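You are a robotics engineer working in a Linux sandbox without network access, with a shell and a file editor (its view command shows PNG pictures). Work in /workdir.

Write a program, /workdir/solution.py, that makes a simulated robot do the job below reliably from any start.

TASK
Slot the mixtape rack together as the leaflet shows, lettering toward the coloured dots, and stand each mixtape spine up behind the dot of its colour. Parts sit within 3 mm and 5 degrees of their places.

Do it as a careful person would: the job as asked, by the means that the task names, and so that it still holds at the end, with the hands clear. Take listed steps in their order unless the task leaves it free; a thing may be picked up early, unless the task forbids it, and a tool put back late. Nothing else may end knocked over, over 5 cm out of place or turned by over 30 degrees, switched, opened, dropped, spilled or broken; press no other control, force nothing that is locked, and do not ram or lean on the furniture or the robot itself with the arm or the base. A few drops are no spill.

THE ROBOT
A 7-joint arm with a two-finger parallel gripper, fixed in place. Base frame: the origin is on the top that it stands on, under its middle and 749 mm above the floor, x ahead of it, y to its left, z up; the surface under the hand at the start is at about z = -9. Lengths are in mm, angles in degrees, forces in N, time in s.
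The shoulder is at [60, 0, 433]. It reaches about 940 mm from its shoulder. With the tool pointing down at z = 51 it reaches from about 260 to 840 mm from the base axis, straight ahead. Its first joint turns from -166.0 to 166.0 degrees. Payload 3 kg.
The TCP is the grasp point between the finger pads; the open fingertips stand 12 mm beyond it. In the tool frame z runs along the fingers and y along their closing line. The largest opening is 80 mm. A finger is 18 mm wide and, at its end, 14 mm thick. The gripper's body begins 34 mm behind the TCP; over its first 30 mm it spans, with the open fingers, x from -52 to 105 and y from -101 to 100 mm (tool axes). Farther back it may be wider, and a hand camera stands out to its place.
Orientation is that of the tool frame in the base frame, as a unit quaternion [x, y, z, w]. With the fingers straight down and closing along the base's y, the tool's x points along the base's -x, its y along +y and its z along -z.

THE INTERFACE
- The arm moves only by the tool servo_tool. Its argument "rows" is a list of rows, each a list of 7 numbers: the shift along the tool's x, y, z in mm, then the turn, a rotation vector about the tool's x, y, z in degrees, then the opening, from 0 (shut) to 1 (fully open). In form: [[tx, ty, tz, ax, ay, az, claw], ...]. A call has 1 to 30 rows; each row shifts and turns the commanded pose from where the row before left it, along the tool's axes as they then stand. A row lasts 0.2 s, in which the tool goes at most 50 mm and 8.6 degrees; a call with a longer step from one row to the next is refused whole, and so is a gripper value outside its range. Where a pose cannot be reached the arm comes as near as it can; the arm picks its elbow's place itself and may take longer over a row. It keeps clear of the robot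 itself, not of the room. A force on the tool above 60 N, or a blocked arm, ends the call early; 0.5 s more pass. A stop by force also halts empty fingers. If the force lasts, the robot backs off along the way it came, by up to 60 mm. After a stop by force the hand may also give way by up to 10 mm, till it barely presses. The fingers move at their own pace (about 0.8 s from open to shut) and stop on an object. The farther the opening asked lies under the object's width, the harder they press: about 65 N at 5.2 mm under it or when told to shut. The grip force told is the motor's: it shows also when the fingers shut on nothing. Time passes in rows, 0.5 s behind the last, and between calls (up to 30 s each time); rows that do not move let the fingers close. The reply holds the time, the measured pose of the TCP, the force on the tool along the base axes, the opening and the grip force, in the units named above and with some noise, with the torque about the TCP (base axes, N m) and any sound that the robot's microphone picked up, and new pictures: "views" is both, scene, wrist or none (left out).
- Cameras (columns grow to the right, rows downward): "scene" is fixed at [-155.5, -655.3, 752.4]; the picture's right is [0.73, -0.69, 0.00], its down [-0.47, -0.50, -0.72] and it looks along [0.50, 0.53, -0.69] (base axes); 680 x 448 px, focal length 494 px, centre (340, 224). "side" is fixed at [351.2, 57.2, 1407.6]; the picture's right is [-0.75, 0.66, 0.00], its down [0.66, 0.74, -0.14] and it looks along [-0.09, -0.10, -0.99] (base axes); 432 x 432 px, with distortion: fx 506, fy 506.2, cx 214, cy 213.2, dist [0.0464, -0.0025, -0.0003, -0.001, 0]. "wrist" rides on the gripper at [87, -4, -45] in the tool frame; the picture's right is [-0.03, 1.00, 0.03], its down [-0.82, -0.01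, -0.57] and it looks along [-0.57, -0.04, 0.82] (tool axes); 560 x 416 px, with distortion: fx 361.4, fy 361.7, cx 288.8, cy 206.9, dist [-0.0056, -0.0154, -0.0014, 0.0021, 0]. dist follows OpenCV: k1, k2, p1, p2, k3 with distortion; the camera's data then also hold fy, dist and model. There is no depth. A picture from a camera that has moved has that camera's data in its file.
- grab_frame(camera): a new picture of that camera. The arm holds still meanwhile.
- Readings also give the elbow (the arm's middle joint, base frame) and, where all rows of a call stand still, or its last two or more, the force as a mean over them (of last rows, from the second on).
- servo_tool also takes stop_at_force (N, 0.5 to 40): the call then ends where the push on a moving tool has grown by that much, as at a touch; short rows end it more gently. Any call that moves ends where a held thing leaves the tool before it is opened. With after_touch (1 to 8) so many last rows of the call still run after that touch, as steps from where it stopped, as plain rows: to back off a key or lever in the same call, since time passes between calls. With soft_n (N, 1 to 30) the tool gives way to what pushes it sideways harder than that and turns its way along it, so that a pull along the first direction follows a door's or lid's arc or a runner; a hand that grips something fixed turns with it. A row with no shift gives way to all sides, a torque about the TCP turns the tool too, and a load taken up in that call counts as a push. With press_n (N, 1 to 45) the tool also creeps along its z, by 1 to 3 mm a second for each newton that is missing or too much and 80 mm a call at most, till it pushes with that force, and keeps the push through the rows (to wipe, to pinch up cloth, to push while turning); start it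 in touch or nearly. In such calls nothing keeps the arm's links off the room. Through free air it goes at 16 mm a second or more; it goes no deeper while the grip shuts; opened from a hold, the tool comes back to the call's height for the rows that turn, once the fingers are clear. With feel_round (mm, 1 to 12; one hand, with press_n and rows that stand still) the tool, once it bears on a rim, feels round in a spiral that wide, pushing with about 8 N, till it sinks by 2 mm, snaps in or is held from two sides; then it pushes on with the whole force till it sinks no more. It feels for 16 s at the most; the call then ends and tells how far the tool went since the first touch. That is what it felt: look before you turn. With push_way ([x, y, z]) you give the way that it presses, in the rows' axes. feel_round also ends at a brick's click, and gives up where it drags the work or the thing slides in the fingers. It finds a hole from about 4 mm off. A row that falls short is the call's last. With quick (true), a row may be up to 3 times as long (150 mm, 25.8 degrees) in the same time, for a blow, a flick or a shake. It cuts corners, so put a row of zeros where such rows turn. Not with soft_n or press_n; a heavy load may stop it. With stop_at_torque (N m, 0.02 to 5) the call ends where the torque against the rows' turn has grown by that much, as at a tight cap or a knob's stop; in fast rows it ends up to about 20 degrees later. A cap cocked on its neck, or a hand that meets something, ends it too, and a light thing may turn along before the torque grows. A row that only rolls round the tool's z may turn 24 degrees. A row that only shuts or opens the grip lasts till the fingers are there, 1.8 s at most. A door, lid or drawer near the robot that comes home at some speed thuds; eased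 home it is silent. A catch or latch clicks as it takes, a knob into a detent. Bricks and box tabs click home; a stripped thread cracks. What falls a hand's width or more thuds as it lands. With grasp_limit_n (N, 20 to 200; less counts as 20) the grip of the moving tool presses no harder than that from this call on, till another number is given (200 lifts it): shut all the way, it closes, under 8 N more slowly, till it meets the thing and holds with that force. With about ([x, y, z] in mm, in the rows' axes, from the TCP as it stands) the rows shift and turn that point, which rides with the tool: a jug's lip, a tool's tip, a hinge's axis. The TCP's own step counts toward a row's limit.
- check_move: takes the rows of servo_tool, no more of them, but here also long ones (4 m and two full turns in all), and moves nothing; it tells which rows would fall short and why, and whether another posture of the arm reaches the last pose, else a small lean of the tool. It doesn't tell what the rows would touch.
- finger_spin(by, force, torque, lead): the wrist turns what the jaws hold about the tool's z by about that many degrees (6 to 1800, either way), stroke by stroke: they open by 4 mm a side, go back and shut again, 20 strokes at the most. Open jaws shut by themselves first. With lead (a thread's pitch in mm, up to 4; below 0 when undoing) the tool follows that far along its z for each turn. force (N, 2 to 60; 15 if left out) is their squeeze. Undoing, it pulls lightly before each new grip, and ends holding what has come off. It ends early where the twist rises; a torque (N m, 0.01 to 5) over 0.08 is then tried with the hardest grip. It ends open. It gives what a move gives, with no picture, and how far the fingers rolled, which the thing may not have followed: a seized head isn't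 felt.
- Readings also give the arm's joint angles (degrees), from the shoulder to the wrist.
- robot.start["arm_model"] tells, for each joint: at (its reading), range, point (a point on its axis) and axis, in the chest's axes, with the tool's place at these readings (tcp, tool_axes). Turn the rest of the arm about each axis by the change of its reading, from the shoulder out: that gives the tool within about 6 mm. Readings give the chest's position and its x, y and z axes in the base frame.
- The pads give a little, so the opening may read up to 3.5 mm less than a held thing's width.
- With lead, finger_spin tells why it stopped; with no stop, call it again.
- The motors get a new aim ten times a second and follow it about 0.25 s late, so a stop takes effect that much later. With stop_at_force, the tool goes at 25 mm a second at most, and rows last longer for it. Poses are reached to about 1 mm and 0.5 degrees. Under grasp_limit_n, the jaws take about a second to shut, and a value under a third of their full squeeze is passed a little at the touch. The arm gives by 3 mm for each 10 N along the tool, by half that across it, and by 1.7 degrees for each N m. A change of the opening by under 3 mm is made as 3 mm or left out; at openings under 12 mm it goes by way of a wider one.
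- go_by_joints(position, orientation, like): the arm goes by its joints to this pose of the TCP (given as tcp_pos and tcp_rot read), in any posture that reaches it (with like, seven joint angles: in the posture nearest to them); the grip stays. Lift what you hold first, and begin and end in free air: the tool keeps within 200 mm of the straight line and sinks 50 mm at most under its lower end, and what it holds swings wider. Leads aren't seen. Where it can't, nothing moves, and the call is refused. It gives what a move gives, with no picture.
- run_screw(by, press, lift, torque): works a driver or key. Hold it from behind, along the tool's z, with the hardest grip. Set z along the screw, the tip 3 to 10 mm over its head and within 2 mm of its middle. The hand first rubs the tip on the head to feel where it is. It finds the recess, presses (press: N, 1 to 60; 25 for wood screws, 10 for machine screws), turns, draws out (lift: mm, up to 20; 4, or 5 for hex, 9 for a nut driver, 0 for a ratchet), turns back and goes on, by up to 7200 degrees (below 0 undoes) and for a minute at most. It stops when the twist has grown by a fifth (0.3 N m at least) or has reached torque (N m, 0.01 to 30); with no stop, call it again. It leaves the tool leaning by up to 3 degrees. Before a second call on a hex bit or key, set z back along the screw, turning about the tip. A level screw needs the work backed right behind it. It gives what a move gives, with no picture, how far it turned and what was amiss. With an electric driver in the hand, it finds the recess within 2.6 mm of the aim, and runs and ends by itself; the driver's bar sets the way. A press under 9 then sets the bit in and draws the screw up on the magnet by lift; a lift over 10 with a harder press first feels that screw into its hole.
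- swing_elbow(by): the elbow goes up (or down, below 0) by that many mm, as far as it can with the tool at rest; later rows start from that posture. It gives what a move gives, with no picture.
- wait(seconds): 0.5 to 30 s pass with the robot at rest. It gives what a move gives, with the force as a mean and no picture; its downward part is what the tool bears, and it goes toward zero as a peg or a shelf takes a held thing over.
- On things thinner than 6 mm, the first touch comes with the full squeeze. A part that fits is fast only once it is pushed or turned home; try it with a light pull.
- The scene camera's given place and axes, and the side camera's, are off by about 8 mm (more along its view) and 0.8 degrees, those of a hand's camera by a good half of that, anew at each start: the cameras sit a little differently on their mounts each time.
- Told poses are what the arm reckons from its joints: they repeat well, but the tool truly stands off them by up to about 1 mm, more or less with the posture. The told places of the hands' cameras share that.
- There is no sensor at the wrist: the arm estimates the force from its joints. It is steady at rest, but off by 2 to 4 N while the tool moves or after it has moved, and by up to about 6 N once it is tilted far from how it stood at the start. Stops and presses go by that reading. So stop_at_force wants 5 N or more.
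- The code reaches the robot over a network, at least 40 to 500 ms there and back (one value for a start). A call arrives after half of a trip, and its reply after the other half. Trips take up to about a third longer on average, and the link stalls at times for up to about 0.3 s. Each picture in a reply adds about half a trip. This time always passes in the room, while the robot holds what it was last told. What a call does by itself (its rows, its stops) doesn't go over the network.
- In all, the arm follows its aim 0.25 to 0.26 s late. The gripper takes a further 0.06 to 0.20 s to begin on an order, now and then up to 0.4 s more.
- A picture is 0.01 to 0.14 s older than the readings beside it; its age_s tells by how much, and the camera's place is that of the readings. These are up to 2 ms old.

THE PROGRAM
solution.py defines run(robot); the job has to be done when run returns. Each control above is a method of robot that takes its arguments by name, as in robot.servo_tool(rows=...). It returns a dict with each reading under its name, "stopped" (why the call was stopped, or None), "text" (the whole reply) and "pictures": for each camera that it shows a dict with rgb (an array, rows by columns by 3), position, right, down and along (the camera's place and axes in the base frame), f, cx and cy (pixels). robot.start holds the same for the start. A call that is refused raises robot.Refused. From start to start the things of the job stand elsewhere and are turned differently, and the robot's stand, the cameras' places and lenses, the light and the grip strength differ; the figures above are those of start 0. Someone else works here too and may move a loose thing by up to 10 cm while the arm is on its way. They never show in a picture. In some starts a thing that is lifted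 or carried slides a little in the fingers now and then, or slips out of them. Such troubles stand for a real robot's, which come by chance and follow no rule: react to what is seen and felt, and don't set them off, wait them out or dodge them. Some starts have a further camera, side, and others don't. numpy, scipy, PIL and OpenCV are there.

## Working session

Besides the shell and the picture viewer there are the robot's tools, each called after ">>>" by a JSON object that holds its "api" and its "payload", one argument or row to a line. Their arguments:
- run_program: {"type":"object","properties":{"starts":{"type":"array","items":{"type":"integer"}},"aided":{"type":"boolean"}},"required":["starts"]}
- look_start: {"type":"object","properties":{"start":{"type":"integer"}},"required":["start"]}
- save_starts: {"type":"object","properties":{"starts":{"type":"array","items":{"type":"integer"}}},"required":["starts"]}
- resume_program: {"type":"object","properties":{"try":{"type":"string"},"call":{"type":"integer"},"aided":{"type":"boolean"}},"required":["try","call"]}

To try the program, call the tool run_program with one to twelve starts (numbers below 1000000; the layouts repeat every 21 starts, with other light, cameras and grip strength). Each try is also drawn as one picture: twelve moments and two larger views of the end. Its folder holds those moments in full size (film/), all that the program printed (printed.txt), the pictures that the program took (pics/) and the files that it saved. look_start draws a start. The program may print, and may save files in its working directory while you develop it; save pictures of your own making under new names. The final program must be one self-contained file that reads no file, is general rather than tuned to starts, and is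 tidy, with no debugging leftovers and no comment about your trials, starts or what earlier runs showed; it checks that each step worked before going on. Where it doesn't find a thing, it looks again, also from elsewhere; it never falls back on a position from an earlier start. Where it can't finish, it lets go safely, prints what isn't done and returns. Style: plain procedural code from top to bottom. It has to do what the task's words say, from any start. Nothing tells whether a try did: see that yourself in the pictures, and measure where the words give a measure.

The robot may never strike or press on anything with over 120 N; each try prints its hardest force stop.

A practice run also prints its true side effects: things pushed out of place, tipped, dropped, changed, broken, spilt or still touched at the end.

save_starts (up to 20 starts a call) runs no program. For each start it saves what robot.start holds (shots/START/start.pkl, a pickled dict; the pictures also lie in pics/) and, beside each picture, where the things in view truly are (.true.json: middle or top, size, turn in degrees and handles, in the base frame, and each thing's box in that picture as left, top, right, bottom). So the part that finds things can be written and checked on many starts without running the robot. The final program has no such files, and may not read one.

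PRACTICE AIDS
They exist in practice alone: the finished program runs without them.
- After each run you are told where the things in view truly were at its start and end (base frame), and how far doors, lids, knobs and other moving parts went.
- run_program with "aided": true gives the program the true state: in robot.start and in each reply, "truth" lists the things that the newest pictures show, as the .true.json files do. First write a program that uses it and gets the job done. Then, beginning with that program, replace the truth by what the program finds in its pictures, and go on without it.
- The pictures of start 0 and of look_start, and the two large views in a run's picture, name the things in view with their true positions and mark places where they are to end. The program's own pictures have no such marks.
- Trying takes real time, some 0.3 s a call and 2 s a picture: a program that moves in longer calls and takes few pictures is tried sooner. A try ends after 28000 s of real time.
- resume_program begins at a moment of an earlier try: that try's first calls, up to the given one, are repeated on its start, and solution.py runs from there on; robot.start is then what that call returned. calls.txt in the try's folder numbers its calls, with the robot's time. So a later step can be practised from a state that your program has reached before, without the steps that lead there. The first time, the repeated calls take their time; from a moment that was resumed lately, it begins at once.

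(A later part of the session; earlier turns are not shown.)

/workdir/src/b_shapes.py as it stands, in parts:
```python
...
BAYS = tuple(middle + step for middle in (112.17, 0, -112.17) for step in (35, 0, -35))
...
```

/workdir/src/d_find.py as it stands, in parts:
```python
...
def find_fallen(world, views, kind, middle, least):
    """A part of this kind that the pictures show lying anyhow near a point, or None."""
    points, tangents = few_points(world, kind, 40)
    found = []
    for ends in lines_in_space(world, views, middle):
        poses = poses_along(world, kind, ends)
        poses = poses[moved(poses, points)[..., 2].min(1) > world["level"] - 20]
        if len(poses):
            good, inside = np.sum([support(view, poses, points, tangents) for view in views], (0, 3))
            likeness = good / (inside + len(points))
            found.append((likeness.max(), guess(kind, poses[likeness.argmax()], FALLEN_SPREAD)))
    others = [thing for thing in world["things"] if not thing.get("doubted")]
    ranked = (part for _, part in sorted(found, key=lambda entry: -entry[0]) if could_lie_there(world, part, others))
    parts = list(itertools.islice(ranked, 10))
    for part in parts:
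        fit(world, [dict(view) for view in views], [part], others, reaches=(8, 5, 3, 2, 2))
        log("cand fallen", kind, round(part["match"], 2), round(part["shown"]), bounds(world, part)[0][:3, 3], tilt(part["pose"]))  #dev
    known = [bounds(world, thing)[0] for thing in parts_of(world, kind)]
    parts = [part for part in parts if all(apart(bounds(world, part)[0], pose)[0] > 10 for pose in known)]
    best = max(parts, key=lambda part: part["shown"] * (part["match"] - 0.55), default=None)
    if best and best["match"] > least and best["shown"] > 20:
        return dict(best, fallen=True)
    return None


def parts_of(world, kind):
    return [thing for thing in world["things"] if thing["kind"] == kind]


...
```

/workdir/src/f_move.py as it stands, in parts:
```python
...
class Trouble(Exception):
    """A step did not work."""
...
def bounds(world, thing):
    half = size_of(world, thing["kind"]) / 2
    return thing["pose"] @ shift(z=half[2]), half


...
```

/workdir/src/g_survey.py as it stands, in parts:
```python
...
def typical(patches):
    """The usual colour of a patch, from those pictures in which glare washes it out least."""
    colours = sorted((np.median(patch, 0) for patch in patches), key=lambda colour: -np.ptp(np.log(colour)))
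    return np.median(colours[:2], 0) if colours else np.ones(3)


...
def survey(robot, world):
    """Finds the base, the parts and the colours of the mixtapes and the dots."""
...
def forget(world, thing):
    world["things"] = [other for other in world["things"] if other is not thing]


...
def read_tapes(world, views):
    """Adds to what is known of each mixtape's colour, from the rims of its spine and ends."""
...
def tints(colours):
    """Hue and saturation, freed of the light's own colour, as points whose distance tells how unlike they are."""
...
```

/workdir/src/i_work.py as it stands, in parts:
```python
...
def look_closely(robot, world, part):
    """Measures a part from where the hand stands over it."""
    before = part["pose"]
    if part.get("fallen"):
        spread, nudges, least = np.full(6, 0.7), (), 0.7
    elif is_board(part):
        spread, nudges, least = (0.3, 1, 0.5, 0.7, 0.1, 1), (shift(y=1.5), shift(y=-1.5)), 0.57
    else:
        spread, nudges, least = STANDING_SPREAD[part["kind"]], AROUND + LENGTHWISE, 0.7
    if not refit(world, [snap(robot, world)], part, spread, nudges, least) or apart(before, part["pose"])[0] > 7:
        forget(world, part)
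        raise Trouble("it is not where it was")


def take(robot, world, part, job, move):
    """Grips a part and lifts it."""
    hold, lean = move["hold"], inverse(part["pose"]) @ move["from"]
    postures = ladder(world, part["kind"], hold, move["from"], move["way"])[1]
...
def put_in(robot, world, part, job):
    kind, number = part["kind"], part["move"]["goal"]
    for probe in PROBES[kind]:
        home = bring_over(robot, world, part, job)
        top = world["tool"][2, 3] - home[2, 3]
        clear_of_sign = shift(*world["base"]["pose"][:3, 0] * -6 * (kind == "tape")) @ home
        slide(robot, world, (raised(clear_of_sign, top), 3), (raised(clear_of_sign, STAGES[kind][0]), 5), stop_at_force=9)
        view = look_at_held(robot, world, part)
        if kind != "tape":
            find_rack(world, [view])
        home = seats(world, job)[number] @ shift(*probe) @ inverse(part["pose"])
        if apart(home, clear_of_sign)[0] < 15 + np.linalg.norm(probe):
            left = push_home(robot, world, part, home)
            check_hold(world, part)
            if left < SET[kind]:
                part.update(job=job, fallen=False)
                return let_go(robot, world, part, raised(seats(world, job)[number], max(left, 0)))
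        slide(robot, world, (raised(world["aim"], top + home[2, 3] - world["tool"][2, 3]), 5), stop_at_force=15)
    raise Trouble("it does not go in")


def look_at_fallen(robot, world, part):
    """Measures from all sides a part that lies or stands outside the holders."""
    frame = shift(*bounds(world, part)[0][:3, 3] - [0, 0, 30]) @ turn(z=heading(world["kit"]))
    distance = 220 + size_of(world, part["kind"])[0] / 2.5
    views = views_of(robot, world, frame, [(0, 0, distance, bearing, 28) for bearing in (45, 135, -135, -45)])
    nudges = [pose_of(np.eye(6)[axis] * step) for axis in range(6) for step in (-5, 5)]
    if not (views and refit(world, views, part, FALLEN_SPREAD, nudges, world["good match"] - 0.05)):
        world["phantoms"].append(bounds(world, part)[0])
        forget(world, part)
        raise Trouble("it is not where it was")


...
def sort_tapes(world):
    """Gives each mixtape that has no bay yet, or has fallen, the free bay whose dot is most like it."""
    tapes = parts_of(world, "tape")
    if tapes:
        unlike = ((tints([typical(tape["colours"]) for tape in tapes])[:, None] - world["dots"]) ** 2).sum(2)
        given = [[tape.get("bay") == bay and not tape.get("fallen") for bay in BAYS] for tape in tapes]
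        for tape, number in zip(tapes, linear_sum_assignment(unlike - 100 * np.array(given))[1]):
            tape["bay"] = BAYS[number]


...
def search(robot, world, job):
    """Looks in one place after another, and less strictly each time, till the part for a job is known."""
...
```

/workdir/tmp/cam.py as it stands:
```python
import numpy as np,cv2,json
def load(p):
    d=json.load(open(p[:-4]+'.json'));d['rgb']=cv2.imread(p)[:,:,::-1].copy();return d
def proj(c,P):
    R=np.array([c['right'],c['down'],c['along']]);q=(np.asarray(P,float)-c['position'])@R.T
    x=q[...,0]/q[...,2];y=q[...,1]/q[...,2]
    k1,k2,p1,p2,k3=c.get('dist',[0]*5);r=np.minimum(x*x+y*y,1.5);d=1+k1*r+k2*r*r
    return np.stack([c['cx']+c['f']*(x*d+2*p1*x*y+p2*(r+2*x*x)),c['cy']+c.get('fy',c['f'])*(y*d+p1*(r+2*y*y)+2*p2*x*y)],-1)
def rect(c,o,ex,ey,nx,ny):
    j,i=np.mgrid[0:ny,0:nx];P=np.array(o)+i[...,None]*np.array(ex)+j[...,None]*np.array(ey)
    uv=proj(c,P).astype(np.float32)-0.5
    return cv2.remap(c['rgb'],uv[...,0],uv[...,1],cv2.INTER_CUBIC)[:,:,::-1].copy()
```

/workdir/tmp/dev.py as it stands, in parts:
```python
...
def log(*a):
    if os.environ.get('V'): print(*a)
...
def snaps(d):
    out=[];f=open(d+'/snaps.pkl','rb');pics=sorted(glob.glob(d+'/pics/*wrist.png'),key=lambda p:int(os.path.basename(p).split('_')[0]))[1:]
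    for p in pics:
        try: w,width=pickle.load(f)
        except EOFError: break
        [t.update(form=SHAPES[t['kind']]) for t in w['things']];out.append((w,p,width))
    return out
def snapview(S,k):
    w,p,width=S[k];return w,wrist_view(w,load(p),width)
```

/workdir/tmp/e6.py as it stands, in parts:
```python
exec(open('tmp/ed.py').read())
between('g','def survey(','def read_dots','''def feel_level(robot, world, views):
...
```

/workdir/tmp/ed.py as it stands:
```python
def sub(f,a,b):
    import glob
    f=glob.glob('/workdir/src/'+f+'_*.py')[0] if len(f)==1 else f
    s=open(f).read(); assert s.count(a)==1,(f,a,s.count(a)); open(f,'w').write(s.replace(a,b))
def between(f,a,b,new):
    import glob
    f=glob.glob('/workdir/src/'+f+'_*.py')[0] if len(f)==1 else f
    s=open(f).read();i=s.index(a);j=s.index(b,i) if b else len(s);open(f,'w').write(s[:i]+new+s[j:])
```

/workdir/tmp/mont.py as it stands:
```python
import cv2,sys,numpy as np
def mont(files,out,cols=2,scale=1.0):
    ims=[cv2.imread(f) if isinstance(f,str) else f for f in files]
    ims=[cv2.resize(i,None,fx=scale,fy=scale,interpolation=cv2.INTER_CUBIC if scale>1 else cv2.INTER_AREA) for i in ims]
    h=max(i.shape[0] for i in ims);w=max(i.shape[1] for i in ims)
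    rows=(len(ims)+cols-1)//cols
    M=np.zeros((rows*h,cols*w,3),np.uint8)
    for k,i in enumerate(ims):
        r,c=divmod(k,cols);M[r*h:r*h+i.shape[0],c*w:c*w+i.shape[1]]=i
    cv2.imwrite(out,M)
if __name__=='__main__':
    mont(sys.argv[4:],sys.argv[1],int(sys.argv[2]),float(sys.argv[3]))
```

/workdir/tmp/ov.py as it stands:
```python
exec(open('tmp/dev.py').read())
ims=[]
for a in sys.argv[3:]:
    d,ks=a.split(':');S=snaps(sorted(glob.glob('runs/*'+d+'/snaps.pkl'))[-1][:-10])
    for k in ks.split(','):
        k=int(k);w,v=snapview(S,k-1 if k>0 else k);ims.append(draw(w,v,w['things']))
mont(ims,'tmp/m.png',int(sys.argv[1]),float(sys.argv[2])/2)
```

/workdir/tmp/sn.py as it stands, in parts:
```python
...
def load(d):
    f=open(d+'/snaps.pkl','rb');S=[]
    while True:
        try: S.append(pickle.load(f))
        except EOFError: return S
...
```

>>> {"api": "run_program", "payload": {
  "starts": [104,105,107,108,112,116,113,114],
  "aided": true
}}

```text
start 104: the program ran to its end; ended at 2125 s after 861 calls; force stops 2, the hardest at 60 N; side effects: none; picture: runs/035_start104/film.png
truly, at the start (base frame, mm): rack divider middle [308.0, -615.0, 34.0], turned 0.0 degrees; rack divider middle [314.0, -569.0, 34.0], turned 0.0 degrees; rack divider middle [308.0, -523.0, 34.0], turned -179.0 degrees; rack divider middle [307.0, -476.0, 34.0], turned 0.0 degrees; front rail middle [432.0, -250.0, 22.0], turned -90.0 degrees; rack sign middle [178.0, -252.0, 53.0], turned -90.0 degrees; red mixtape middle [230.0, 121.0, 39.0], turned 1.0 degrees; orange mixtape middle [375.0, 68.0, 39.0], turned 0.0 degrees; yellow mixtape middle [231.0, 48.0, 39.0], turned 0.0 degrees; green mixtape middle [375.0, 31.0, 39.0], turned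 0.0 degrees; teal mixtape middle [231.0, -25.0, 39.0], turned 0.0 degrees; blue mixtape middle [375.0, 104.0, 39.0], turned 0.0 degrees; purple mixtape middle [230.0, 85.0, 39.0], turned 0.0 degrees; pink mixtape middle [238.0, 12.0, 39.0], turned 0.0 degrees; white mixtape middle [375.0, -5.0, 39.0], turned 0.0 degrees; tape rack base middle [305.0, -251.0, 21.0], turned 90.0 degrees
truly, at the end (base frame, mm): rack divider middle [309.0, -414.0, 39.0], turned -179.0 degrees; rack divider middle [308.0, -306.0, 39.0], turned 1.0 degrees; rack divider middle [306.0, -199.0, 39.0], turned -179.0 degrees; rack divider middle [305.0, -91.0, 39.0], turned 1.0 degrees; front rail middle [366.0, -252.0, 51.0], turned -89.0 degrees; rack sign middle [248.0, -254.0, 82.0], turned 91.0 degrees; red mixtape middle [309.0, -393.0, 61.0], turned 2.0 degrees; orange mixtape middle [309.0, -360.0, 59.0], turned -179.0 degrees; yellow mixtape middle [308.0, -326.0, 59.0], turned 1.0 degrees; green mixtape middle [308.0, -286.0, 59.0], turned -179.0 degrees; teal mixtape middle [224.0, -44.0, 33.0], turned 1.0 degrees; blue mixtape middle [307.0, -218.0, 59.0], turned -180.0 degrees; purple mixtape middle [308.0, -178.0, 59.0], turned 1.0 degrees; pink mixtape middle [306.0, -144.0, 60.0], turned 2.0 degrees; white mixtape middle [305.0, -111.0, 59.0], turned 1.0 degrees; tape rack base middle [307.0, -252.0, 21.0], turned 91.0 degrees
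divider 2: the fingers don't hold it
divider 4: the fingers don't hold it
divider 4: it is not where it was
the mixtape for dot 5: the fingers don't hold it
the mixtape for dot 5: no grip brings it to its place
the mixtape for dot 7: the fingers don't hold it
the mixtape for dot 7: no grip brings it to its place
the mixtape for dot 2: the fingers don't hold it
the mixtape for dot 6: the fingers don't hold it
the mixtape for dot 5: no grip brings it to its place
the mixtape for dot 5: no grip brings it to its place
the mixtape for dot 5: no grip brings it to its place
Not done: the mixtape for dot 5

start 105: the program ran to its end; ended at 1773 s after 790 calls; force stops 0; side effects: none; picture: runs/035_start105/film.png
truly, at the start (base frame, mm): rack divider middle [371.0, 243.0, 29.0], turned 169.0 degrees; rack divider middle [363.0, 199.0, 29.0], turned 169.0 degrees; rack divider middle [354.0, 155.0, 29.0], turned 169.0 degrees; rack divider middle [346.0, 111.0, 29.0], turned 169.0 degrees; front rail middle [179.0, -73.0, 17.0], turned 83.0 degrees; rack sign middle [428.0, -128.0, 47.0], turned 79.0 degrees; red mixtape middle [309.0, -476.0, 33.0], turned 169.0 degrees; orange mixtape middle [180.0, -398.0, 33.0], turned 169.0 degrees; yellow mixtape middle [322.0, -406.0, 33.0], turned 169.0 degrees; green mixtape middle [187.0, -362.0, 33.0], turned 169.0 degrees; teal mixtape middle [335.0, -336.0, 33.0], turned 169.0 degrees; blue mixtape middle [174.0, -433.0, 33.0], turned 169.0 degrees; purple mixtape middle [315.0, -441.0, 33.0], turned 169.0 degrees; pink mixtape middle [328.0, -371.0, 33.0], turned 169.0 degrees; white mixtape middle [193.0, -327.0, 33.0], turned 168.0 degrees; mixtape rack leaflet middle [621.0, 20.0, 128.0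], turned -98.0 degrees
truly, at the end (base frame, mm): rack divider middle [334.0, 49.0, 33.0], turned -11.0 degrees; rack divider middle [315.0, -54.0, 33.0], turned 169.0 degrees; rack divider middle [295.0, -158.0, 33.0], turned 169.0 degrees; rack divider middle [276.0, -261.0, 34.0], turned 169.0 degrees; front rail middle [249.0, -95.0, 45.0], turned 79.0 degrees; rack sign middle [361.0, -116.0, 75.0], turned -101.0 degrees; red mixtape middle [330.0, 29.0, 53.0], turned 170.0 degrees; orange mixtape middle [324.0, -3.0, 53.0], turned -10.0 degrees; yellow mixtape middle [318.0, -35.0, 53.0], turned -11.0 degrees; green mixtape middle [311.0, -74.0, 53.0], turned -10.0 degrees; teal mixtape middle [305.0, -106.0, 53.0], turned -10.0 degrees; blue mixtape middle [299.0, -138.0, 53.0], turned -11.0 degrees; purple mixtape middle [286.0, -210.0, 53.0], turned 169.0 degrees; pink mixtape middle [291.0, -177.0, 53.0], turned 169.0 degrees; white mixtape middle [279.0, -242.0, 53.0], turned 169.0 degrees; tape rack base middle [305.0, -106.0, 16.0], turned -101.0 degrees
divider 4: the fingers don't hold it
the mixtape for dot 1: the fingers don't hold it
the mixtape for dot 3: the fingers don't hold it
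the mixtape for dot 5: the fingers don't hold it
The rack is built and all mixtapes are in their places.

start 107: the program ran to its end; ended at 1671 s after 700 calls; force stops 0; side effects: none; picture: runs/035_start107/film.png
truly, at the start (base frame, mm): rack divider middle [406.0, 78.0, 33.0], turned 148.0 degrees; rack divider middle [382.0, 38.0, 33.0], turned 148.0 degrees; rack divider middle [357.0, -2.0, 33.0], turned 148.0 degrees; rack divider middle [332.0, -42.0, 33.0], turned 148.0 degrees; front rail middle [103.0, -170.0, 21.0], turned 58.0 degrees; rack sign middle [323.0, -305.0, 52.0], turned 58.0 degrees; red mixtape middle [77.0, -599.0, 37.0], turned 148.0 degrees; orange mixtape middle [-19.0, -475.0, 37.0], turned 149.0 degrees; yellow mixtape middle [116.0, -536.0, 37.0], turned 148.0 degrees; green mixtape middle [0.0, -443.0, 37.0], turned 148.0 degrees; teal mixtape middle [155.0, -473.0, 37.0], turned 148.0 degrees; blue mixtape middle [-39.0, -507.0, 37.0], turned 148.0 degrees; purple mixtape middle [96.0, -568.0, 37.0], turned 148.0 degrees; pink mixtape middle [135.0, -504.0, 37.0], turned 148.0 degrees; white mixtape middle [20.0, -412.0, 37.0], turned 148.0 degrees; duster middle [-132.0, -682.0, 8.0], its own corners [[-170.0, -635.0, 5.0], [-208.0, -707.0, -6.0], [-28.0, -669.0, -6.0], [-36.0, -580.0, -4.0]], 32% lying open
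truly, at the end (base frame, mm): rack divider middle [299.0, -97.0, 38.0], turned 149.0 degrees; rack divider middle [242.0, -190.0, 38.0], turned 149.0 degrees; rack divider middle [184.0, -284.0, 38.0], turned 149.0 degrees; rack divider middle [127.0, -377.0, 38.0], turned 149.0 degrees; front rail middle [162.0, -206.0, 50.0], turned 59.0 degrees; rack sign middle [264.0, -268.0, 81.0], turned -121.0 degrees; red mixtape middle [287.0, -114.0, 59.0], turned -31.0 degrees; orange mixtape middle [271.0, -144.0, 58.0], turned 149.0 degrees; yellow mixtape middle [252.0, -173.0, 59.0], turned -31.0 degrees; green mixtape middle [230.0, -207.0, 59.0], turned -31.0 degrees; teal mixtape middle [213.0, -237.0, 58.0], turned 149.0 degrees; blue mixtape middle [195.0, -266.0, 58.0], turned 149.0 degrees; purple mixtape middle [174.0, -301.0, 58.0], turned 148.0 degrees; pink mixtape middle [156.0, -331.0, 58.0], turned -31.0 degrees; white mixtape middle [138.0, -360.0, 58.0], turned 148.0 degrees; tape rack base middle [213.0, -237.0, 19.0], turned -121.0 degrees
divider 4: the fingers don't hold it
the mixtape for dot 1: the fingers don't hold it
the mixtape for dot 3: no grip brings it to its place
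the mixtape for dot 4: the fingers don't hold it
the mixtape for dot 6: the fingers don't hold it
the mixtape for dot 8: the fingers don't hold it
The rack is built and all mixtapes are in their places.

start 108: the program ran to its end; ended at 2516 s after 1000 calls; force stops 0; side effects: wj mix pink was dropped, not set down; wj mix red was dropped, not set down; wj mix blue was dropped, not set down; picture: runs/035_start108/film.png
truly, at the start (base frame, mm): rack divider middle [274.0, 209.0, 39.0], turned -175.0 degrees; rack divider middle [272.0, 162.0, 39.0], turned -175.0 degrees; rack divider middle [283.0, 115.0, 39.0], turned -175.0 degrees; rack divider middle [287.0, 68.0, 39.0], turned -174.0 degrees; front rail middle [180.0, -173.0, 26.0], turned 95.0 degrees; rack sign middle [438.0, -148.0, 58.0], turned 95.0 degrees; red mixtape middle [418.0, -533.0, 43.0], turned -175.0 degrees; orange mixtape middle [266.0, -491.0, 43.0], turned -174.0 degrees; yellow mixtape middle [411.0, -458.0, 43.0], turned -175.0 degrees; green mixtape middle [263.0, -454.0, 43.0], turned -175.0 degrees; teal mixtape middle [404.0, -384.0, 43.0], turned -175.0 degrees; blue mixtape middle [270.0, -528.0, 43.0], turned -175.0 degrees; purple mixtape middle [415.0, -495.0, 43.0], turned -175.0 degrees; pink mixtape middle [408.0, -421.0, 43.0], turned -175.0 degrees; white mixtape middle [259.0, -417.0, 43.0], turned -175.0 degrees; tape rack base middle [309.0, -160.0, 25.0], turned -85.0 degrees
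truly, at the end (base frame, mm): rack divider middle [294.0, 3.0, 44.0], turned -175.0 degrees; rack divider middle [304.0, -106.0, 43.0], turned -175.0 degrees; rack divider middle [314.0, -215.0, 43.0], turned -175.0 degrees; rack divider middle [324.0, -325.0, 43.0], turned -175.0 degrees; front rail middle [249.0, -166.0, 56.0], turned 95.0 degrees; rack sign middle [368.0, -155.0, 87.0], turned -85.0 degrees; red mixtape middle [297.0, -17.0, 64.0], turned -174.0 degrees; orange mixtape middle [298.0, -51.0, 64.0], turned 5.0 degrees; yellow mixtape middle [302.0, -85.0, 64.0], turned 5.0 degrees; green mixtape middle [306.0, -126.0, 64.0], turned 5.0 degrees; teal mixtape middle [308.0, -161.0, 64.0], turned -175.0 degrees; blue mixtape middle [312.0, -195.0, 64.0], turned 5.0 degrees; purple mixtape middle [315.0, -236.0, 64.0], turned -174.0 degrees; pink mixtape middle [319.0, -270.0, 64.0], turned -175.0 degrees; white mixtape middle [322.0, -304.0, 64.0], turned -175.0 degrees; tape rack base middle [309.0, -160.0, 25.0], turned -85.0 degrees
divider 4: the fingers don't hold it
divider 4: the fingers don't hold it
the mixtape for dot 1: the fingers don't hold it
the mixtape for dot 3: no grip brings it to its place
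the mixtape for dot 4: the fingers don't hold it
the mixtape for dot 4: the fingers did not get round it
the mixtape for dot 4: the arm was stopped on its way (the held thing left the tool; the commanded pose is now the measured one)
the mixtape for dot 6: the fingers don't hold it
the mixtape for dot 6: the fingers did not get round it
the mixtape for dot 8: the fingers don't hold it
the mixtape for dot 8: no grip brings it to its place
the mixtape for dot 8: it is not where it was
The rack is built and all mixtapes are in their places.

start 112: the program ran to its end; ended at 2018 s after 884 calls; force stops 2, the hardest at 60 N; side effects: wj swift foot tipped; wj swift low tipped; wj swift high tipped; wj swift collar tipped; wj swift knob tipped; wj mix green was dropped, not set down; picture: runs/035_start112/film.png
truly, at the start (base frame, mm): rack divider middle [345.0, 132.0, 36.0], turned 171.0 degrees; rack divider middle [346.0, 86.0, 36.0], turned 171.0 degrees; rack divider middle [331.0, 42.0, 36.0], turned 171.0 degrees; rack divider middle [324.0, -4.0, 36.0], turned 171.0 degrees; front rail middle [166.0, -204.0, 24.0], turned 81.0 degrees; rack sign middle [414.0, -243.0, 55.0], turned 81.0 degrees; red mixtape middle [304.0, -599.0, 40.0], turned 171.0 degrees; orange mixtape middle [171.0, -524.0, 40.0], turned 172.0 degrees; yellow mixtape middle [315.0, -528.0, 40.0], turned 171.0 degrees; green mixtape middle [177.0, -488.0, 40.0], turned 171.0 degrees; teal mixtape middle [326.0, -456.0, 40.0], turned 171.0 degrees; blue mixtape middle [165.0, -559.0, 40.0], turned 171.0 degrees; purple mixtape middle [309.0, -563.0, 40.0], turned 171.0 degrees; pink mixtape middle [320.0, -492.0, 40.0], turned -10.0 degrees; white mixtape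 middle [182.0, -452.0, 40.0], turned 171.0 degrees; tape rack base middle [290.0, -223.0, 23.0], turned -99.0 degrees
truly, at the end (base frame, mm): rack divider middle [315.0, -61.0, 41.0], turned -9.0 degrees; rack divider middle [299.0, -167.0, 41.0], turned 171.0 degrees; rack divider middle [283.0, -272.0, 41.0], turned 171.0 degrees; rack divider middle [267.0, -377.0, 41.0], turned 171.0 degrees; front rail middle [233.0, -210.0, 53.0], turned 81.0 degrees; rack sign middle [348.0, -228.0, 83.0], turned -99.0 degrees; red mixtape middle [313.0, -81.0, 60.0], turned -8.0 degrees; orange mixtape middle [307.0, -114.0, 60.0], turned -9.0 degrees; yellow mixtape middle [303.0, -147.0, 60.0], turned -9.0 degrees; green mixtape middle [296.0, -186.0, 61.0], turned 170.0 degrees; teal mixtape middle [290.0, -219.0, 61.0], turned -10.0 degrees; blue mixtape middle [286.0, -252.0, 60.0], turned 170.0 degrees; purple mixtape middle [279.0, -292.0, 60.0], turned 171.0 degrees; pink mixtape middle [274.0, -324.0, 61.0], turned 171.0 degrees; white mixtape middle [270.0, -357.0, 60.0], turned 171.0 degrees; tape rack base middle [291.0, -219.0, 23.0], turned -99.0 degrees
divider 4: the fingers don't hold it
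divider 4: something is in the way where it was to stand
the mixtape for dot 1: the fingers don't hold it
the mixtape for dot 3: no grip brings it to its place
the mixtape for dot 4: the fingers don't hold it
the mixtape for dot 6: the fingers don't hold it
the mixtape for dot 8: the fingers don't hold it
The rack is built and all mixtapes are in their places.

start 116: the program ran to its end; ended at 2435 s after 1105 calls; force stops 0; side effects: wj mix purple was dropped, not set down; wj mix white was dropped, not set down; wj rack wall0 was dropped, not set down; picture: runs/035_start116/film.png
truly, at the start (base frame, mm): rack divider middle [317.0, -56.0, 39.0], turned 173.0 degrees; rack divider middle [312.0, -102.0, 39.0], turned 173.0 degrees; rack divider middle [306.0, -148.0, 39.0], turned 173.0 degrees; rack divider middle [306.0, -195.0, 39.0], turned 173.0 degrees; front rail middle [145.0, -408.0, 27.0], turned -89.0 degrees; rack sign middle [399.0, -435.0, 58.0], turned 83.0 degrees; red mixtape middle [298.0, -801.0, 43.0], turned 173.0 degrees; orange mixtape middle [160.0, -728.0, 43.0], turned 173.0 degrees; yellow mixtape middle [307.0, -728.0, 43.0], turned 173.0 degrees; green mixtape middle [165.0, -691.0, 43.0], turned 173.0 degrees; teal mixtape middle [316.0, -655.0, 43.0], turned 173.0 degrees; blue mixtape middle [156.0, -764.0, 43.0], turned 173.0 degrees; purple mixtape middle [302.0, -764.0, 43.0], turned 173.0 degrees; pink mixtape middle [311.0, -691.0, 43.0], turned 173.0 degrees; white mixtape middle [169.0, -655.0, 43.0], turned 173.0 degrees; tape rack base middle [272.0, -419.0, 25.0], turned -97.0 degrees
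truly, at the end (base frame, mm): rack divider middle [292.0, -257.0, 44.0], turned 173.0 degrees; rack divider middle [279.0, -365.0, 44.0], turned 173.0 degrees; rack divider middle [266.0, -473.0, 44.0], turned 173.0 degrees; rack divider middle [252.0, -580.0, 44.0], turned 173.0 degrees; front rail middle [214.0, -411.0, 56.0], turned -97.0 degrees; rack sign middle [331.0, -426.0, 87.0], turned -97.0 degrees; red mixtape middle [289.0, -277.0, 63.0], turned 173.0 degrees; orange mixtape middle [286.0, -311.0, 64.0], turned -7.0 degrees; yellow mixtape middle [281.0, -345.0, 63.0], turned 173.0 degrees; green mixtape middle [276.0, -385.0, 64.0], turned 173.0 degrees; teal mixtape middle [273.0, -419.0, 64.0], turned -7.0 degrees; blue mixtape middle [268.0, -452.0, 64.0], turned 173.0 degrees; purple mixtape middle [262.0, -493.0, 64.0], turned -7.0 degrees; pink mixtape middle [259.0, -526.0, 64.0], turned -6.0 degrees; white mixtape middle [254.0, -560.0, 63.0], turned 173.0 degrees; tape rack base middle [272.0, -419.0, 25.0], turned -97.0 degrees
divider 4: the fingers don't hold it
the mixtape for dot 2: the fingers don't hold it
the mixtape for dot 2: the fingers don't hold it
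the mixtape for dot 2: no grip brings it to its place
the mixtape for dot 4: no grip brings it to its place
the mixtape for dot 5: the fingers don't hold it
the mixtape for dot 5: no grip brings it to its place
the mixtape for dot 7: the fingers don't hold it
the mixtape for dot 7: the arm refused a move (it found no way there; nothing moved)
the mixtape for dot 7: the arm refused a move (it found no way there; nothing moved)
the mixtape for dot 7: the arm refused a move (it found no way there; nothing moved)
the mixtape for dot 7: the arm refused a move (it found no way there; nothing moved)
the mixtape for dot 7: the arm refused a move (it found no way there; nothing moved)
the mixtape for dot 7: the arm refused a move (it found no way there; nothing moved)
the mixtape for dot 7: the arm refused a move (it found no way there; nothing moved)
the mixtape for dot 9: it is not where it was
the mixtape for dot 9: the fingers don't hold it
the mixtape for dot 2: the fingers don't hold it
The rack is built and all mixtapes are in their places.

start 113: the program ran to its end; ended at 2925 s after 1254 calls; force stops 1, the hardest at 60 N; side effects: wj mix red was dropped, not set down; wj mix purple was dropped, not set down; wj mix teal was dropped, not set down; picture: runs/035_start113/film.png
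truly, at the start (base frame, mm): rack divider middle [330.0, 103.0, 36.0], turned 167.0 degrees; rack divider middle [320.0, 58.0, 36.0], turned 167.0 degrees; rack divider middle [310.0, 13.0, 36.0], turned 167.0 degrees; rack divider middle [300.0, -33.0, 36.0], turned 167.0 degrees; front rail middle [126.0, -225.0, 23.0], turned 77.0 degrees; rack sign middle [375.0, -281.0, 54.0], turned 77.0 degrees; red mixtape middle [239.0, -634.0, 40.0], turned 167.0 degrees; orange mixtape middle [109.0, -549.0, 40.0], turned 167.0 degrees; yellow mixtape middle [255.0, -563.0, 40.0], turned 167.0 degrees; green mixtape middle [118.0, -513.0, 40.0], turned 167.0 degrees; teal mixtape middle [271.0, -491.0, 40.0], turned 167.0 degrees; blue mixtape middle [101.0, -585.0, 40.0], turned 167.0 degrees; purple mixtape middle [247.0, -599.0, 40.0], turned 167.0 degrees; pink mixtape middle [263.0, -527.0, 40.0], turned 167.0 degrees; white mixtape middle [126.0, -477.0, 40.0], turned 167.0 degrees; tape rack base middle [250.0, -253.0, 22.0], turned -103.0 degrees
truly, at the end (base frame, mm): rack divider middle [286.0, -96.0, 40.0], turned 165.0 degrees; rack divider middle [258.0, -201.0, 40.0], turned 165.0 degrees; rack divider middle [230.0, -305.0, 41.0], turned 165.0 degrees; rack divider middle [202.0, -410.0, 42.0], turned 165.0 degrees; front rail middle [187.0, -238.0, 53.0], turned 75.0 degrees; rack sign middle [301.0, -268.0, 84.0], turned -105.0 degrees; red mixtape middle [280.0, -116.0, 60.0], turned 166.0 degrees; orange mixtape middle [272.0, -149.0, 61.0], turned -14.0 degrees; yellow mixtape middle [264.0, -181.0, 61.0], turned -15.0 degrees; green mixtape middle [253.0, -220.0, 60.0], turned -15.0 degrees; teal mixtape middle [245.0, -253.0, 60.0],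 turned -15.0 degrees; blue mixtape middle [236.0, -286.0, 60.0], turned 164.0 degrees; purple mixtape middle [225.0, -325.0, 60.0], turned 165.0 degrees; pink mixtape middle [217.0, -358.0, 61.0], turned 164.0 degrees; white mixtape middle [204.0, -389.0, 64.0], turned 165.0 degrees; tape rack base middle [244.0, -253.0, 22.0], turned -105.0 degrees
divider 4: the fingers don't hold it
the mixtape for dot 1: the fingers don't hold it
the mixtape for dot 1: the arm refused a move (it found no way there; nothing moved)
the mixtape for dot 1: the fingers did not get round it
the mixtape for dot 3: the fingers don't hold it
the mixtape for dot 5: the fingers don't hold it
the mixtape for dot 5: the fingers did not get round it
the mixtape for dot 5: the fingers did not get round it
the mixtape for dot 5: no grip brings it to its place
the mixtape for dot 7: the fingers don't hold it
the mixtape for dot 7: the fingers did not get round it
the mixtape for dot 7: the fingers did not get round it
the mixtape for dot 7: the fingers did not get round it
the mixtape for dot 7: no grip brings it to its place
the mixtape for dot 5: it is not where it was
the mixtape for dot 5: no grip brings it to its place
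the mixtape for dot 9: it doesn't sit right
the mixtape for dot 5: it is not where it was
The rack is built and all mixtapes are in their places.

start 114: the program ran to its end; ended at 1198 s after 363 calls; force stops 1, the hardest at 60 N; side effects: none; picture: runs/035_start114/film.png
truly, at the start (base frame, mm): rack divider middle [274.0, 185.0, 35.0], turned -168.0 degrees; rack divider middle [284.0, 139.0, 35.0], turned -168.0 degrees; rack divider middle [294.0, 92.0, 35.0], turned -168.0 degrees; rack divider middle [304.0, 45.0, 35.0], turned -168.0 degrees; front rail middle [225.0, -211.0, 22.0], turned 102.0 degrees; rack sign middle [482.0, -156.0, 54.0], turned 102.0 degrees; red mixtape middle [508.0, -546.0, 39.0], turned -168.0 degrees; orange mixtape middle [350.0, -522.0, 39.0], turned -168.0 degrees; yellow mixtape middle [492.0, -472.0, 39.0], turned -168.0 degrees; green mixtape middle [333.0, -487.0, 39.0], turned -168.0 degrees; teal mixtape middle [476.0, -398.0, 39.0], turned -168.0 degrees; blue mixtape middle [358.0, -559.0, 39.0], turned -168.0 degrees; purple mixtape middle [500.0, -509.0, 39.0], turned -168.0 degrees; pink mixtape middle [484.0, -435.0, 39.0], turned -168.0 degrees; white mixtape middle [334.0, -448.0, 39.0], turned -168.0 degrees; tape rack base middle [353.0, -183.0, 21.0], turned -78.0 degrees
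truly, at the end (base frame, mm): rack divider middle [319.0, -19.0, 40.0], turned -168.0 degrees; rack divider middle [342.0, -129.0, 40.0], turned -168.0 degrees; rack divider middle [366.0, -238.0, 40.0], turned -168.0 degrees; rack divider middle [389.0, -348.0, 40.0], turned -168.0 degrees; front rail middle [225.0, -211.0, 22.0], turned 102.0 degrees; rack sign middle [361.0, -168.0, 73.0], turned 100.0 degrees; red mixtape middle [508.0, -546.0, 39.0], turned -168.0 degrees; orange mixtape middle [350.0, -522.0, 39.0], turned -168.0 degrees; yellow mixtape middle [492.0, -472.0, 39.0], turned -168.0 degrees; green mixtape middle [333.0, -488.0, 39.0], turned -168.0 degrees; teal mixtape middle [476.0, -398.0, 39.0], turned -168.0 degrees; blue mixtape middle [358.0, -559.0, 39.0], turned -168.0 degrees; purple mixtape middle [500.0, -509.0, 39.0], turned -168.0 degrees; pink mixtape middle [484.0, -435.0, 39.0], turned -168.0 degrees; white mixtape middle [334.0, -448.0, 39.0], turned -168.0 degrees; mixtape rack leaflet middle [594.0, 53.0, 133.0], turned -78.0 degrees
divider 4: the fingers don't hold it
the sign: the arm was stopped on its way (the held thing left the tool; the commanded pose is now the measured one)
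the sign: the rack can't be found again
the sign: the rack can't be found again
the sign: the rack can't be found again
the sign: the rack can't be found again
the sign: the rack can't be found again
the sign: the rack can't be found again
the sign: the rack can't be found again
the sign: the rack can't be found again
the sign: the rack can't be found again
the sign: the rack can't be found again
the sign: the rack can't be found again
the sign: the rack can't be found again
the sign: the rack can't be found again
the sign: the rack can't be found again
the sign: the rack can't be found again
the sign: the rack can't be found again
the sign: the rack can't be found again
the sign: the rack can't be found again
the sign: the rack can't be found again
gave up
```

```bash
cd /workdir && cat > tmp/col.py <<'E'
exec(open('tmp/dev.py').read())
for a in sys.argv[1:]:
    D=pickle.load(open(sorted(glob.glob('runs/*'+a+'/survey.pkl'))[-1],'rb'));w=D['world'];T=parts_of(w,'tape')
    names=[min([t for t in D['truth'] if 'mixtape' in t['name'] and 'leaf' not in t['name']],key=lambda t:np.linalg.norm(bounds(w,p)[0][:3,3]-t['centre']))['name'][:-8] for p in T]
    tt=tints([typical(t['colours']) for t in T]);U=((tt[:,None]-w['dots'])**2).sum(2);b=linear_sum_assignment(U)[1]
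    print(a,[names[i] for i in np.argsort(b)]);print(w['dots'][6:8],[(n,x) for n,x in zip(names,tt) if n in('pink','purple')])
E
python3 tmp/col.py 034_start105 035_start105; grep -n -e '!!' -e TROUBLE -e UNKNOWN -e DROP -e 'stand up' -e dragged -e missed -e ^dots -e '^take tape' runs/035_start105/log.txt | cut -c1-110
```

```text
034_start105 ['red', 'orange', 'yellow', 'green', 'teal', 'blue', 'purple', 'pink', 'white']
[[-0.03 -0.87  0.32]
 [ 0.71 -0.38  0.2 ]] [('purple', array([-0.07, -0.86,  0.32], dtype=float32)), ('pink', array([ 0.68, -0.38,  0.18], dtype=float32))]
035_start105 ['red', 'orange', 'yellow', 'green', 'teal', 'blue', 'purple', 'pink', 'white']
[[-0.03 -0.86  0.31]
 [ 0.7  -0.38  0.2 ]] [('purple', array([-0.07, -0.86,  0.31], dtype=float32)), ('pink', array([ 0.67, -0.41,  0.17], dtype=float32))]
72:dots 0.4 (1, 2)
135:DROP divider [2.9 299.8 153.3 -1.6 -3.1 -7.0]
136:  !! 260.8 {'heard': 'thud'} [367.9, 189.1, 205.2]
137:TROUBLE divider 4 the fingers don't hold it [367.9 189.0 205.2 -26.5 -171.0 0.5]
200:stand up 90.045 to [-103.1 252.6 73.1 -69.3 -69.3 -69.3]
215:stand up 90.036 to [-103.1 281.2 0.0 -0.0 -0.0 90.0]
311:take tape [-7.0 0.0 60.6 0.0 170.0 0.0] 0.0 1 8 4.3
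316:DROP tape [71.1 -366.2 105.8 -1.6 -1.5 1.7]
317:  !! 732.2 {'heard': 'thud'} [300.9, -475.1, 167.1]
318:TROUBLE the mixtape for dot 1 the fingers don't hold it [300.9 -475.1 167.1 12.7 168.0 -3.6]
358:  dragged [-6.0 -32.3 0.0] [-5.7 -32.9 9.4] None [-2.3, 1.3, 7.4]
397:  dragged [77.4 -20.1 -0.0] [77.9 -21.3 -10.3] None [-0.3, 0.8, 0.5]
436:stand up 89.753 to [-119.5 262.8 51.0 90.7 -52.4 90.7]
437:take tape [40.2 -8.5 32.8 29.6 -110.4 -110.4] 0.0 7 8 17.1
451:stand up 89.953 to [-103.1 281.2 0.0 -0.0 -0.0 90.0]
452:take tape [27.3 0.0 60.4 -0.0 -105.0 -0.0] -0.0 22 8 10.9
469:take tape [7.0 0.0 60.6 -179.3 0.0 15.7] -0.0 0 8 9.1
486:take tape [-14.0 0.0 60.6 0.0 170.0 0.0] 0.0 1 8 6.6
503:take tape [-14.0 0.0 60.6 0.0 170.0 0.0] 0.0 1 8 7.1
508:DROP tape [67.9 -292.3 99.1 1.2 2.3 -1.3]
509:  !! 1175.4 {'heard': 'thud'} [307.7, -403.9, 161.2]
510:TROUBLE the mixtape for dot 3 the fingers don't hold it [307.7 -403.9 161.2 18.0 171.3 0.5]
525:take tape [14.0 0.0 60.6 -179.3 0.0 15.7] 0.0 0 8 6.8
542:take tape [-14.0 0.0 60.6 0.0 170.0 0.0] -0.0 1 8 6.9
559:take tape [14.0 0.0 60.6 -179.3 0.0 15.7] -0.0 0 8 9.8
564:DROP tape [59.1 -171.3 152.7 1.1 -4.8 -9.1]
565:TROUBLE the mixtape for dot 5 the fingers don't hold it [340.8 -289.0 214.7 -174.9 29.8 7.3]
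605:stand up 90.089 to [-103.1 281.2 0.0 0.0 -0.0 -90.0]
606:take tape [-41.9 0.0 62.4 155.9 -0.0 90.0] -0.0 29 8 11.1
621:take tape [-14.0 0.0 60.6 0.0 170.0 0.0] 0.0 1 8 9.9
638:take tape [-7.0 0.0 60.6 0.0 170.0 0.0] 0.0 1 8 4.0
660:take tape [14.0 0.0 60.6 -179.3 0.0 15.7] 0.0 0 8 9.9
683:take tape [7.0 0.0 60.6 0.0 180.0 0.0] 0.0 0 8 2.4
700:take tape [7.0 0.0 60.6 -180.0 0.0 0.0] 0.0 1 8 1.8
```

```bash
cd /workdir && cat > tmp/bays.py <<'E'
exec(open('tmp/dev.py').read())
S=snaps(sorted(glob.glob('runs/*'+sys.argv[1]+'/snaps.pkl'))[-1][:-10]);last=None
for k,(w,p,_) in enumerate(S,1):
    TT=[t for t in w['truth'] if t['name'].endswith('mixtape')]
    for t in TT: globals().setdefault('POS',{})[t['name'][:-8]]=t['centre']
    cur=sorted((BAYS.index(t['bay'])+1 if 'bay' in t else 0,'held' if t['held'] else min(POS,key=lambda n:np.linalg.norm(bounds(w,t)[0][:3,3]-POS[n]))[:3],'F'*bool(t.get('fallen'))+'D'*bool(t.get('doubted'))) for t in parts_of(w,'tape') if not t.get('job') and not t['held'])
    if cur!=last: print(k,' '.join('%d%s%s'%c for c in cur))
    last=cur
E
python3 tmp/bays.py start105; sed -n 565,604p runs/035_start105/log.txt | cut -c1-110 | grep -v "0.0 0$"
```

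```text
1 
10 1red 2ora 3yel 4gre 5tea 6blu 7pur 8pin 9whi
64 2ora 3yel 4gre 5tea 6blu 7pur 8pin 9whi
68 1redF 2ora 3yel 4gre 5tea 6blu 7purF 8pin 9whi
72 2ora 3yel 4gre 5tea 6blu 7purF 8pin 9whi
76 1redF 2ora 3yel 4gre 5tea 6blu 7purF 8pin 9whi
80 2ora 3yel 4gre 5tea 6blu 7purF 8pin 9whi
84 1redF 2ora 3yel 4gre 5tea 6blu 7purF 8pin 9whi
89 2ora 3yel 4gre 5tea 6blu 7purF 8pin 9whi
90 1redF 2ora 3yel 4gre 5tea 6blu 7purF 8pin 9whi
95 2ora 3yel 4gre 5tea 6blu 7purF 8pin 9whi
96 1redF 2ora 3yel 4gre 5tea 6blu 7purF 8pin 9whi
101 2ora 3yel 4gre 5tea 6blu 7purF 8pin 9whi
105 3yel 4gre 5tea 6blu 7purF 8pin 9whi
109 4gre 5tea 6blu 7purF 8pin 9whi
113 3yel 4gre 5tea 6blu 7purF 8pin 9whi
114 4gre 5tea 6blu 7purF 8pin 9whi
118 5tea 6blu 7purF 8pin 9whi
122 6blu 7purF 8pin 9whi
126 5teaF 6blu 7pinF 8purF 9whi
131 6blu 7pinF 8purF 9whi
132 5teaF 6blu 7pinF 8purF 9whi
137 6blu 7pinF 8purF 9whi
141 7pinF 8purF 9whi
149 8purF 9whi
157 9whi
161 
TROUBLE the mixtape for dot 5 the fingers don't hold it [340.8 -289.0 214.7 -174.9 29.8 7.3]
 snap 122 t 1344.1
 snap 123 t 1347.0
 snap 124 t 1350.1
 snap 125 t 1356.8
  refit base  [-0.5 -0.3 -0.1 0.1 -0.0 -0.1] 0.94 1419
  refit tape  [-0.1 0.1 0.2 -0.0 0.2 -0.0] 0.95 128
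  refit tape  [0.0 -0.5 0.2 0.0 -0.2 -0.1] 0.97 90
  refit tape  [-0.5 -0.2 0.8 0.0 0.3 0.0] 0.94 123
  refit tape  [-0.2 -0.1 -0.0 -0.0 0.0 0.2] 0.97 43
  refit tape  [-0.4 -6.7 0.2 0.6 0.4 -0.6] 0.77 130
  refit tape  [0.3 0.4 1.0 6.7 -0.2 -0.5] 0.83 133
cand fallen tape 0.94 150 [386.8 -342.2 39.6] 90.029
cand fallen tape 0.94 150 [386.7 -342.1 39.9] 90.003
cand fallen tape 0.94 150 [386.8 -342.2 39.7] 89.998
cand fallen tape 0.94 150 [386.7 -342.2 39.7] 89.978
cand fallen tape 0.89 148 [388.0 -342.8 38.1] 89.57
cand fallen tape 0.85 150 [387.5 -342.5 38.9] 90.213
cand fallen tape 0.94 150 [386.7 -342.2 39.7] 89.971
cand fallen tape 0.76 48 [187.5 -207.2 159.0] 64.721
cand fallen tape 0.89 41 [351.1 -218.7 31.7] 1.452
cand fallen tape 0.75 48 [187.4 -207.5 158.8] 115.352
  refit base  [0.0 0.0 -0.0 0.0 -0.0 0.0] 0.94 1418
  refit tape  [-0.1 -0.0 0.1 -0.0 0.0 0.0] 0.95 128
  refit tape  [0.1 0.0 0.1 0.0 -0.1 0.0] 0.96 90
  refit tape  [0.1 0.5 0.1 0.3 -0.1 -0.0] 0.94 117
  refit tape  [0.0 -0.0 -0.0 0.0 -0.0 0.0] 0.97 43
  refit tape  [-0.0 -0.1 0.1 -0.1 0.0 0.0] 0.99 98
  refit tape  [0.1 -0.3 0.0 0.0 0.0 0.2] 0.94 150
 snap 126 t 1370.3
 snap 127 t 1373.4
 snap 128 t 1380.5
 snap 129 t 1383.4
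  refit tape  [-0.2 0.6 -0.3 0.1 0.0 -0.1] 0.97 156
```

```bash
cd /workdir && cat > tmp/t1.py <<'E'
exec(open('tmp/dev.py').read())
d=sorted(glob.glob('runs/*start105/snaps.pkl'))[-1][:-10];S=snaps(d)
for a,b in((64,67),(72,75),(122,125)):
    views=[snapview(S,k-1)[1] for k in range(a,b+1)];w=S[b][0];read_tapes(w,views)
    for t in parts_of(w,'tape'):
        if t.get('fallen'): print(a,BAYS.index(t['bay'])+1,[tuple(int(x) for x in np.median(p,0)) for p in sorted(t['colours'],key=lambda p:-np.ptp(np.log(np.median(p,0))))])
E
python3 tmp/t1.py
```

```text
64 7 [(93, 24, 51), (50, 16, 36), (107, 42, 76), (111, 70, 136), (164, 110, 202), (178, 137, 205), (130, 93, 89), (115, 79, 111), (96, 73, 105), (217, 187, 232)]
64 1 [(153, 29, 30), (206, 40, 61), (160, 39, 36), (157, 36, 53), (125, 30, 35), (227, 57, 75), (212, 62, 79), (189, 66, 61), (138, 61, 66), (162, 77, 83)]
72 7 [(86, 24, 52), (119, 39, 76), (58, 21, 40), (120, 76, 149), (159, 105, 198), (167, 124, 190), (138, 94, 118), (141, 105, 149), (103, 80, 111), (237, 204, 254)]
72 1 [(148, 28, 29), (228, 45, 69), (224, 51, 70), (183, 51, 43), (165, 39, 60), (136, 32, 38), (198, 51, 69), (187, 69, 59), (140, 63, 69), (183, 83, 90)]
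122 8 [(95, 54, 125), (98, 58, 127), (92, 55, 117), (148, 92, 193), (134, 82, 172), (172, 114, 218), (114, 87, 128), (142, 107, 154), (167, 120, 162)]
122 7 [(203, 122, 149), (218, 132, 162), (215, 134, 163), (243, 156, 187), (179, 125, 142), (225, 158, 185), (177, 133, 149), (247, 191, 223), (234, 186, 216)]
122 5 [(32, 143, 131), (51, 165, 152), (50, 152, 141), (78, 161, 152), (79, 137, 128), (87, 146, 139), (126, 185, 180), (82, 117, 106), (105, 135, 110)]
```

```bash
cd /workdir && cat > tmp/e1.py <<'E'
exec(open('tmp/ed.py').read())
sub('i','''    """Gives each mixtape that has no bay yet, or has fallen, the free bay whose dot is most like it."""''','''    """Gives each mixtape that has no bay yet, or was lost and found again, the free bay whose dot is most like it."""''')
sub('i','''and not tape.get("fallen") for bay''','''and not tape.get("stray") for bay''')
sub('d','''dict(best, fallen=True)''','''dict(best, fallen=True, stray=True)''')
sub('i','''        forget(world, part)
        raise Trouble("it is not where it was")


def stand_up''','''        forget(world, part)
        raise Trouble("it is not where it was")
    part["colours"] = []
    read_tapes(world, views)


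def stand_up''')
sub('i','''            look_at_fallen(robot, world, part)
''','''            look_at_fallen(robot, world, part)
            if search(robot, world, job) is not part:
                continue
''')
s=open('src/i_work.py').read().replace('part.update(job=job, fallen=False)','part.update(job=job, fallen=False, stray=False)');open('src/i_work.py','w').write(s)
E
python3 tmp/e1.py; n=$(grep -n "sit right" runs/035_start113/log.txt | cut -d: -f1); sed -n "$((n-45)),\$p" runs/035_start113/log.txt | grep -e misfit -e felt -e TROU -e FINAL -e "^take" -e '!!' -e pressed -e "  end" -e UNKN -e dragged | cut -c1-130; echo; grep -n -A22 "the sign the arm" runs/035_start114/log.txt | cut -c1-120; python3 tmp/ov.py 2 1.0 start113:-1,-2 start114:-1,-3
```

```text
take tape [-21.0 0.0 62.5 169.1 -0.0 61.6] -0.0 0 8 17.3
  end [0.2 0.6 -0.5 0.1 0.2 -0.1] STOP [2.4, -0.2, -0.3]
  misfit [0.0 0.1 0.1 0.0 -0.7 0.1]
FINAL [1.0 0.5 0.7 0.8 3.4 1.4 0.5 1.4 1.1 0.8 0.6 1.7 1.3 0.4]
  misfit [3.3 0.3 0.7 3.3 0.1 -0.3]
  misfit [3.2 0.7 0.8 3.2 0.4 -0.4]
TROUBLE the mixtape for dot 9 it doesn't sit right [120.4 -423.8 249.9 -29.3 175.0 -2.1]
take tape [7.0 0.0 62.5 -180.0 0.0 0.0] 0.0 1 8 1.1
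  end [-0.3 -0.3 0.8 -0.1 -0.2 0.1] None [2.0, 1.2, 5.2]
  misfit [0.1 -0.1 -0.2 0.1 -0.3 -0.1]
  dragged [-157.9 25.9 0.0] [-74.8 12.0 -15.4] None [10.3, 0.6, 7.0]
  dragged [-17.5 -78.1 0.0] [-17.7 -77.6 -0.1] None [-1.1, 2.0, 8.8]
take tape [19.2 -8.2 33.8 -87.8 -23.5 23.5] -0.0 95 8 11.8
take tape [24.7 0.0 64.3 -0.0 -120.0 -0.0] -0.0 89 8 3.9
TROUBLE the mixtape for dot 5 it is not where it was [168.0 -487.6 214.9 -81.8 -154.1 -2.4]
take tape [7.0 0.0 62.5 0.0 180.0 0.0] 0.0 0 8 3.0
  end [-1.0 -0.5 -0.1 -0.1 0.6 -0.3] None [-0.7, 1.4, 8.0]
  misfit [0.3 -0.1 0.2 0.3 -0.2 -0.2]
FINAL [1.0 0.7 0.8 0.8 2.4 1.4 0.9 0.8 1.1 0.8 0.6 2.3 1.4 0.7 0.4]
  misfit [1.2 -0.4 0.5 1.2 0.0 -0.1]
FINAL [1.0 0.7 0.7 0.8 2.6 1.4 0.8 0.7 1.1 0.8 0.6 2.7 1.3 0.8 0.5]

194:TROUBLE the sign the arm was stopped on its way (the held thing left the tool; the commanded pose is now the measure
195- snap 34 t 354.3
196- snap 35 t 357.1
197- snap 36 t 359.9
198- snap 37 t 366.4
199-  refit base  [0.3 0.6 0.6 -0.1 0.1 -0.0] 0.48 2289
200-  refit base  [0.3 0.6 0.6 -0.1 0.1 -0.0] 0.48 2289
201-TROUBLE the sign the rack can't be found again [408.2 -92.1 316.8 -113.1 -135.9 -12.6]
202- snap 38 t 393.8
203- snap 39 t 396.7
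204- snap 40 t 399.6
205- snap 41 t 406.2
206-  refit base  [0.3 0.7 0.6 -0.1 -0.1 -0.0] 0.46 2089
207-  refit base  [0.3 0.7 0.6 -0.1 -0.1 -0.0] 0.46 2089
208-TROUBLE the sign the rack can't be found again [400.5 -34.5 316.9 -113.2 -135.9 -12.6]
209- snap 42 t 431.4
210- snap 43 t 434.2
211- snap 44 t 437.0
212- snap 45 t 443.6
213-  refit base  [0.3 0.6 0.4 -0.1 -0.1 -0.0] 0.48 1682
214-  refit base  [0.3 0.6 0.4 -0.1 -0.1 -0.0] 0.48 1682
215-TROUBLE the sign the rack can't be found again [393.2 23.5 317.4 -113.1 -135.9 -12.6]
216- snap 46 t 465.2
```

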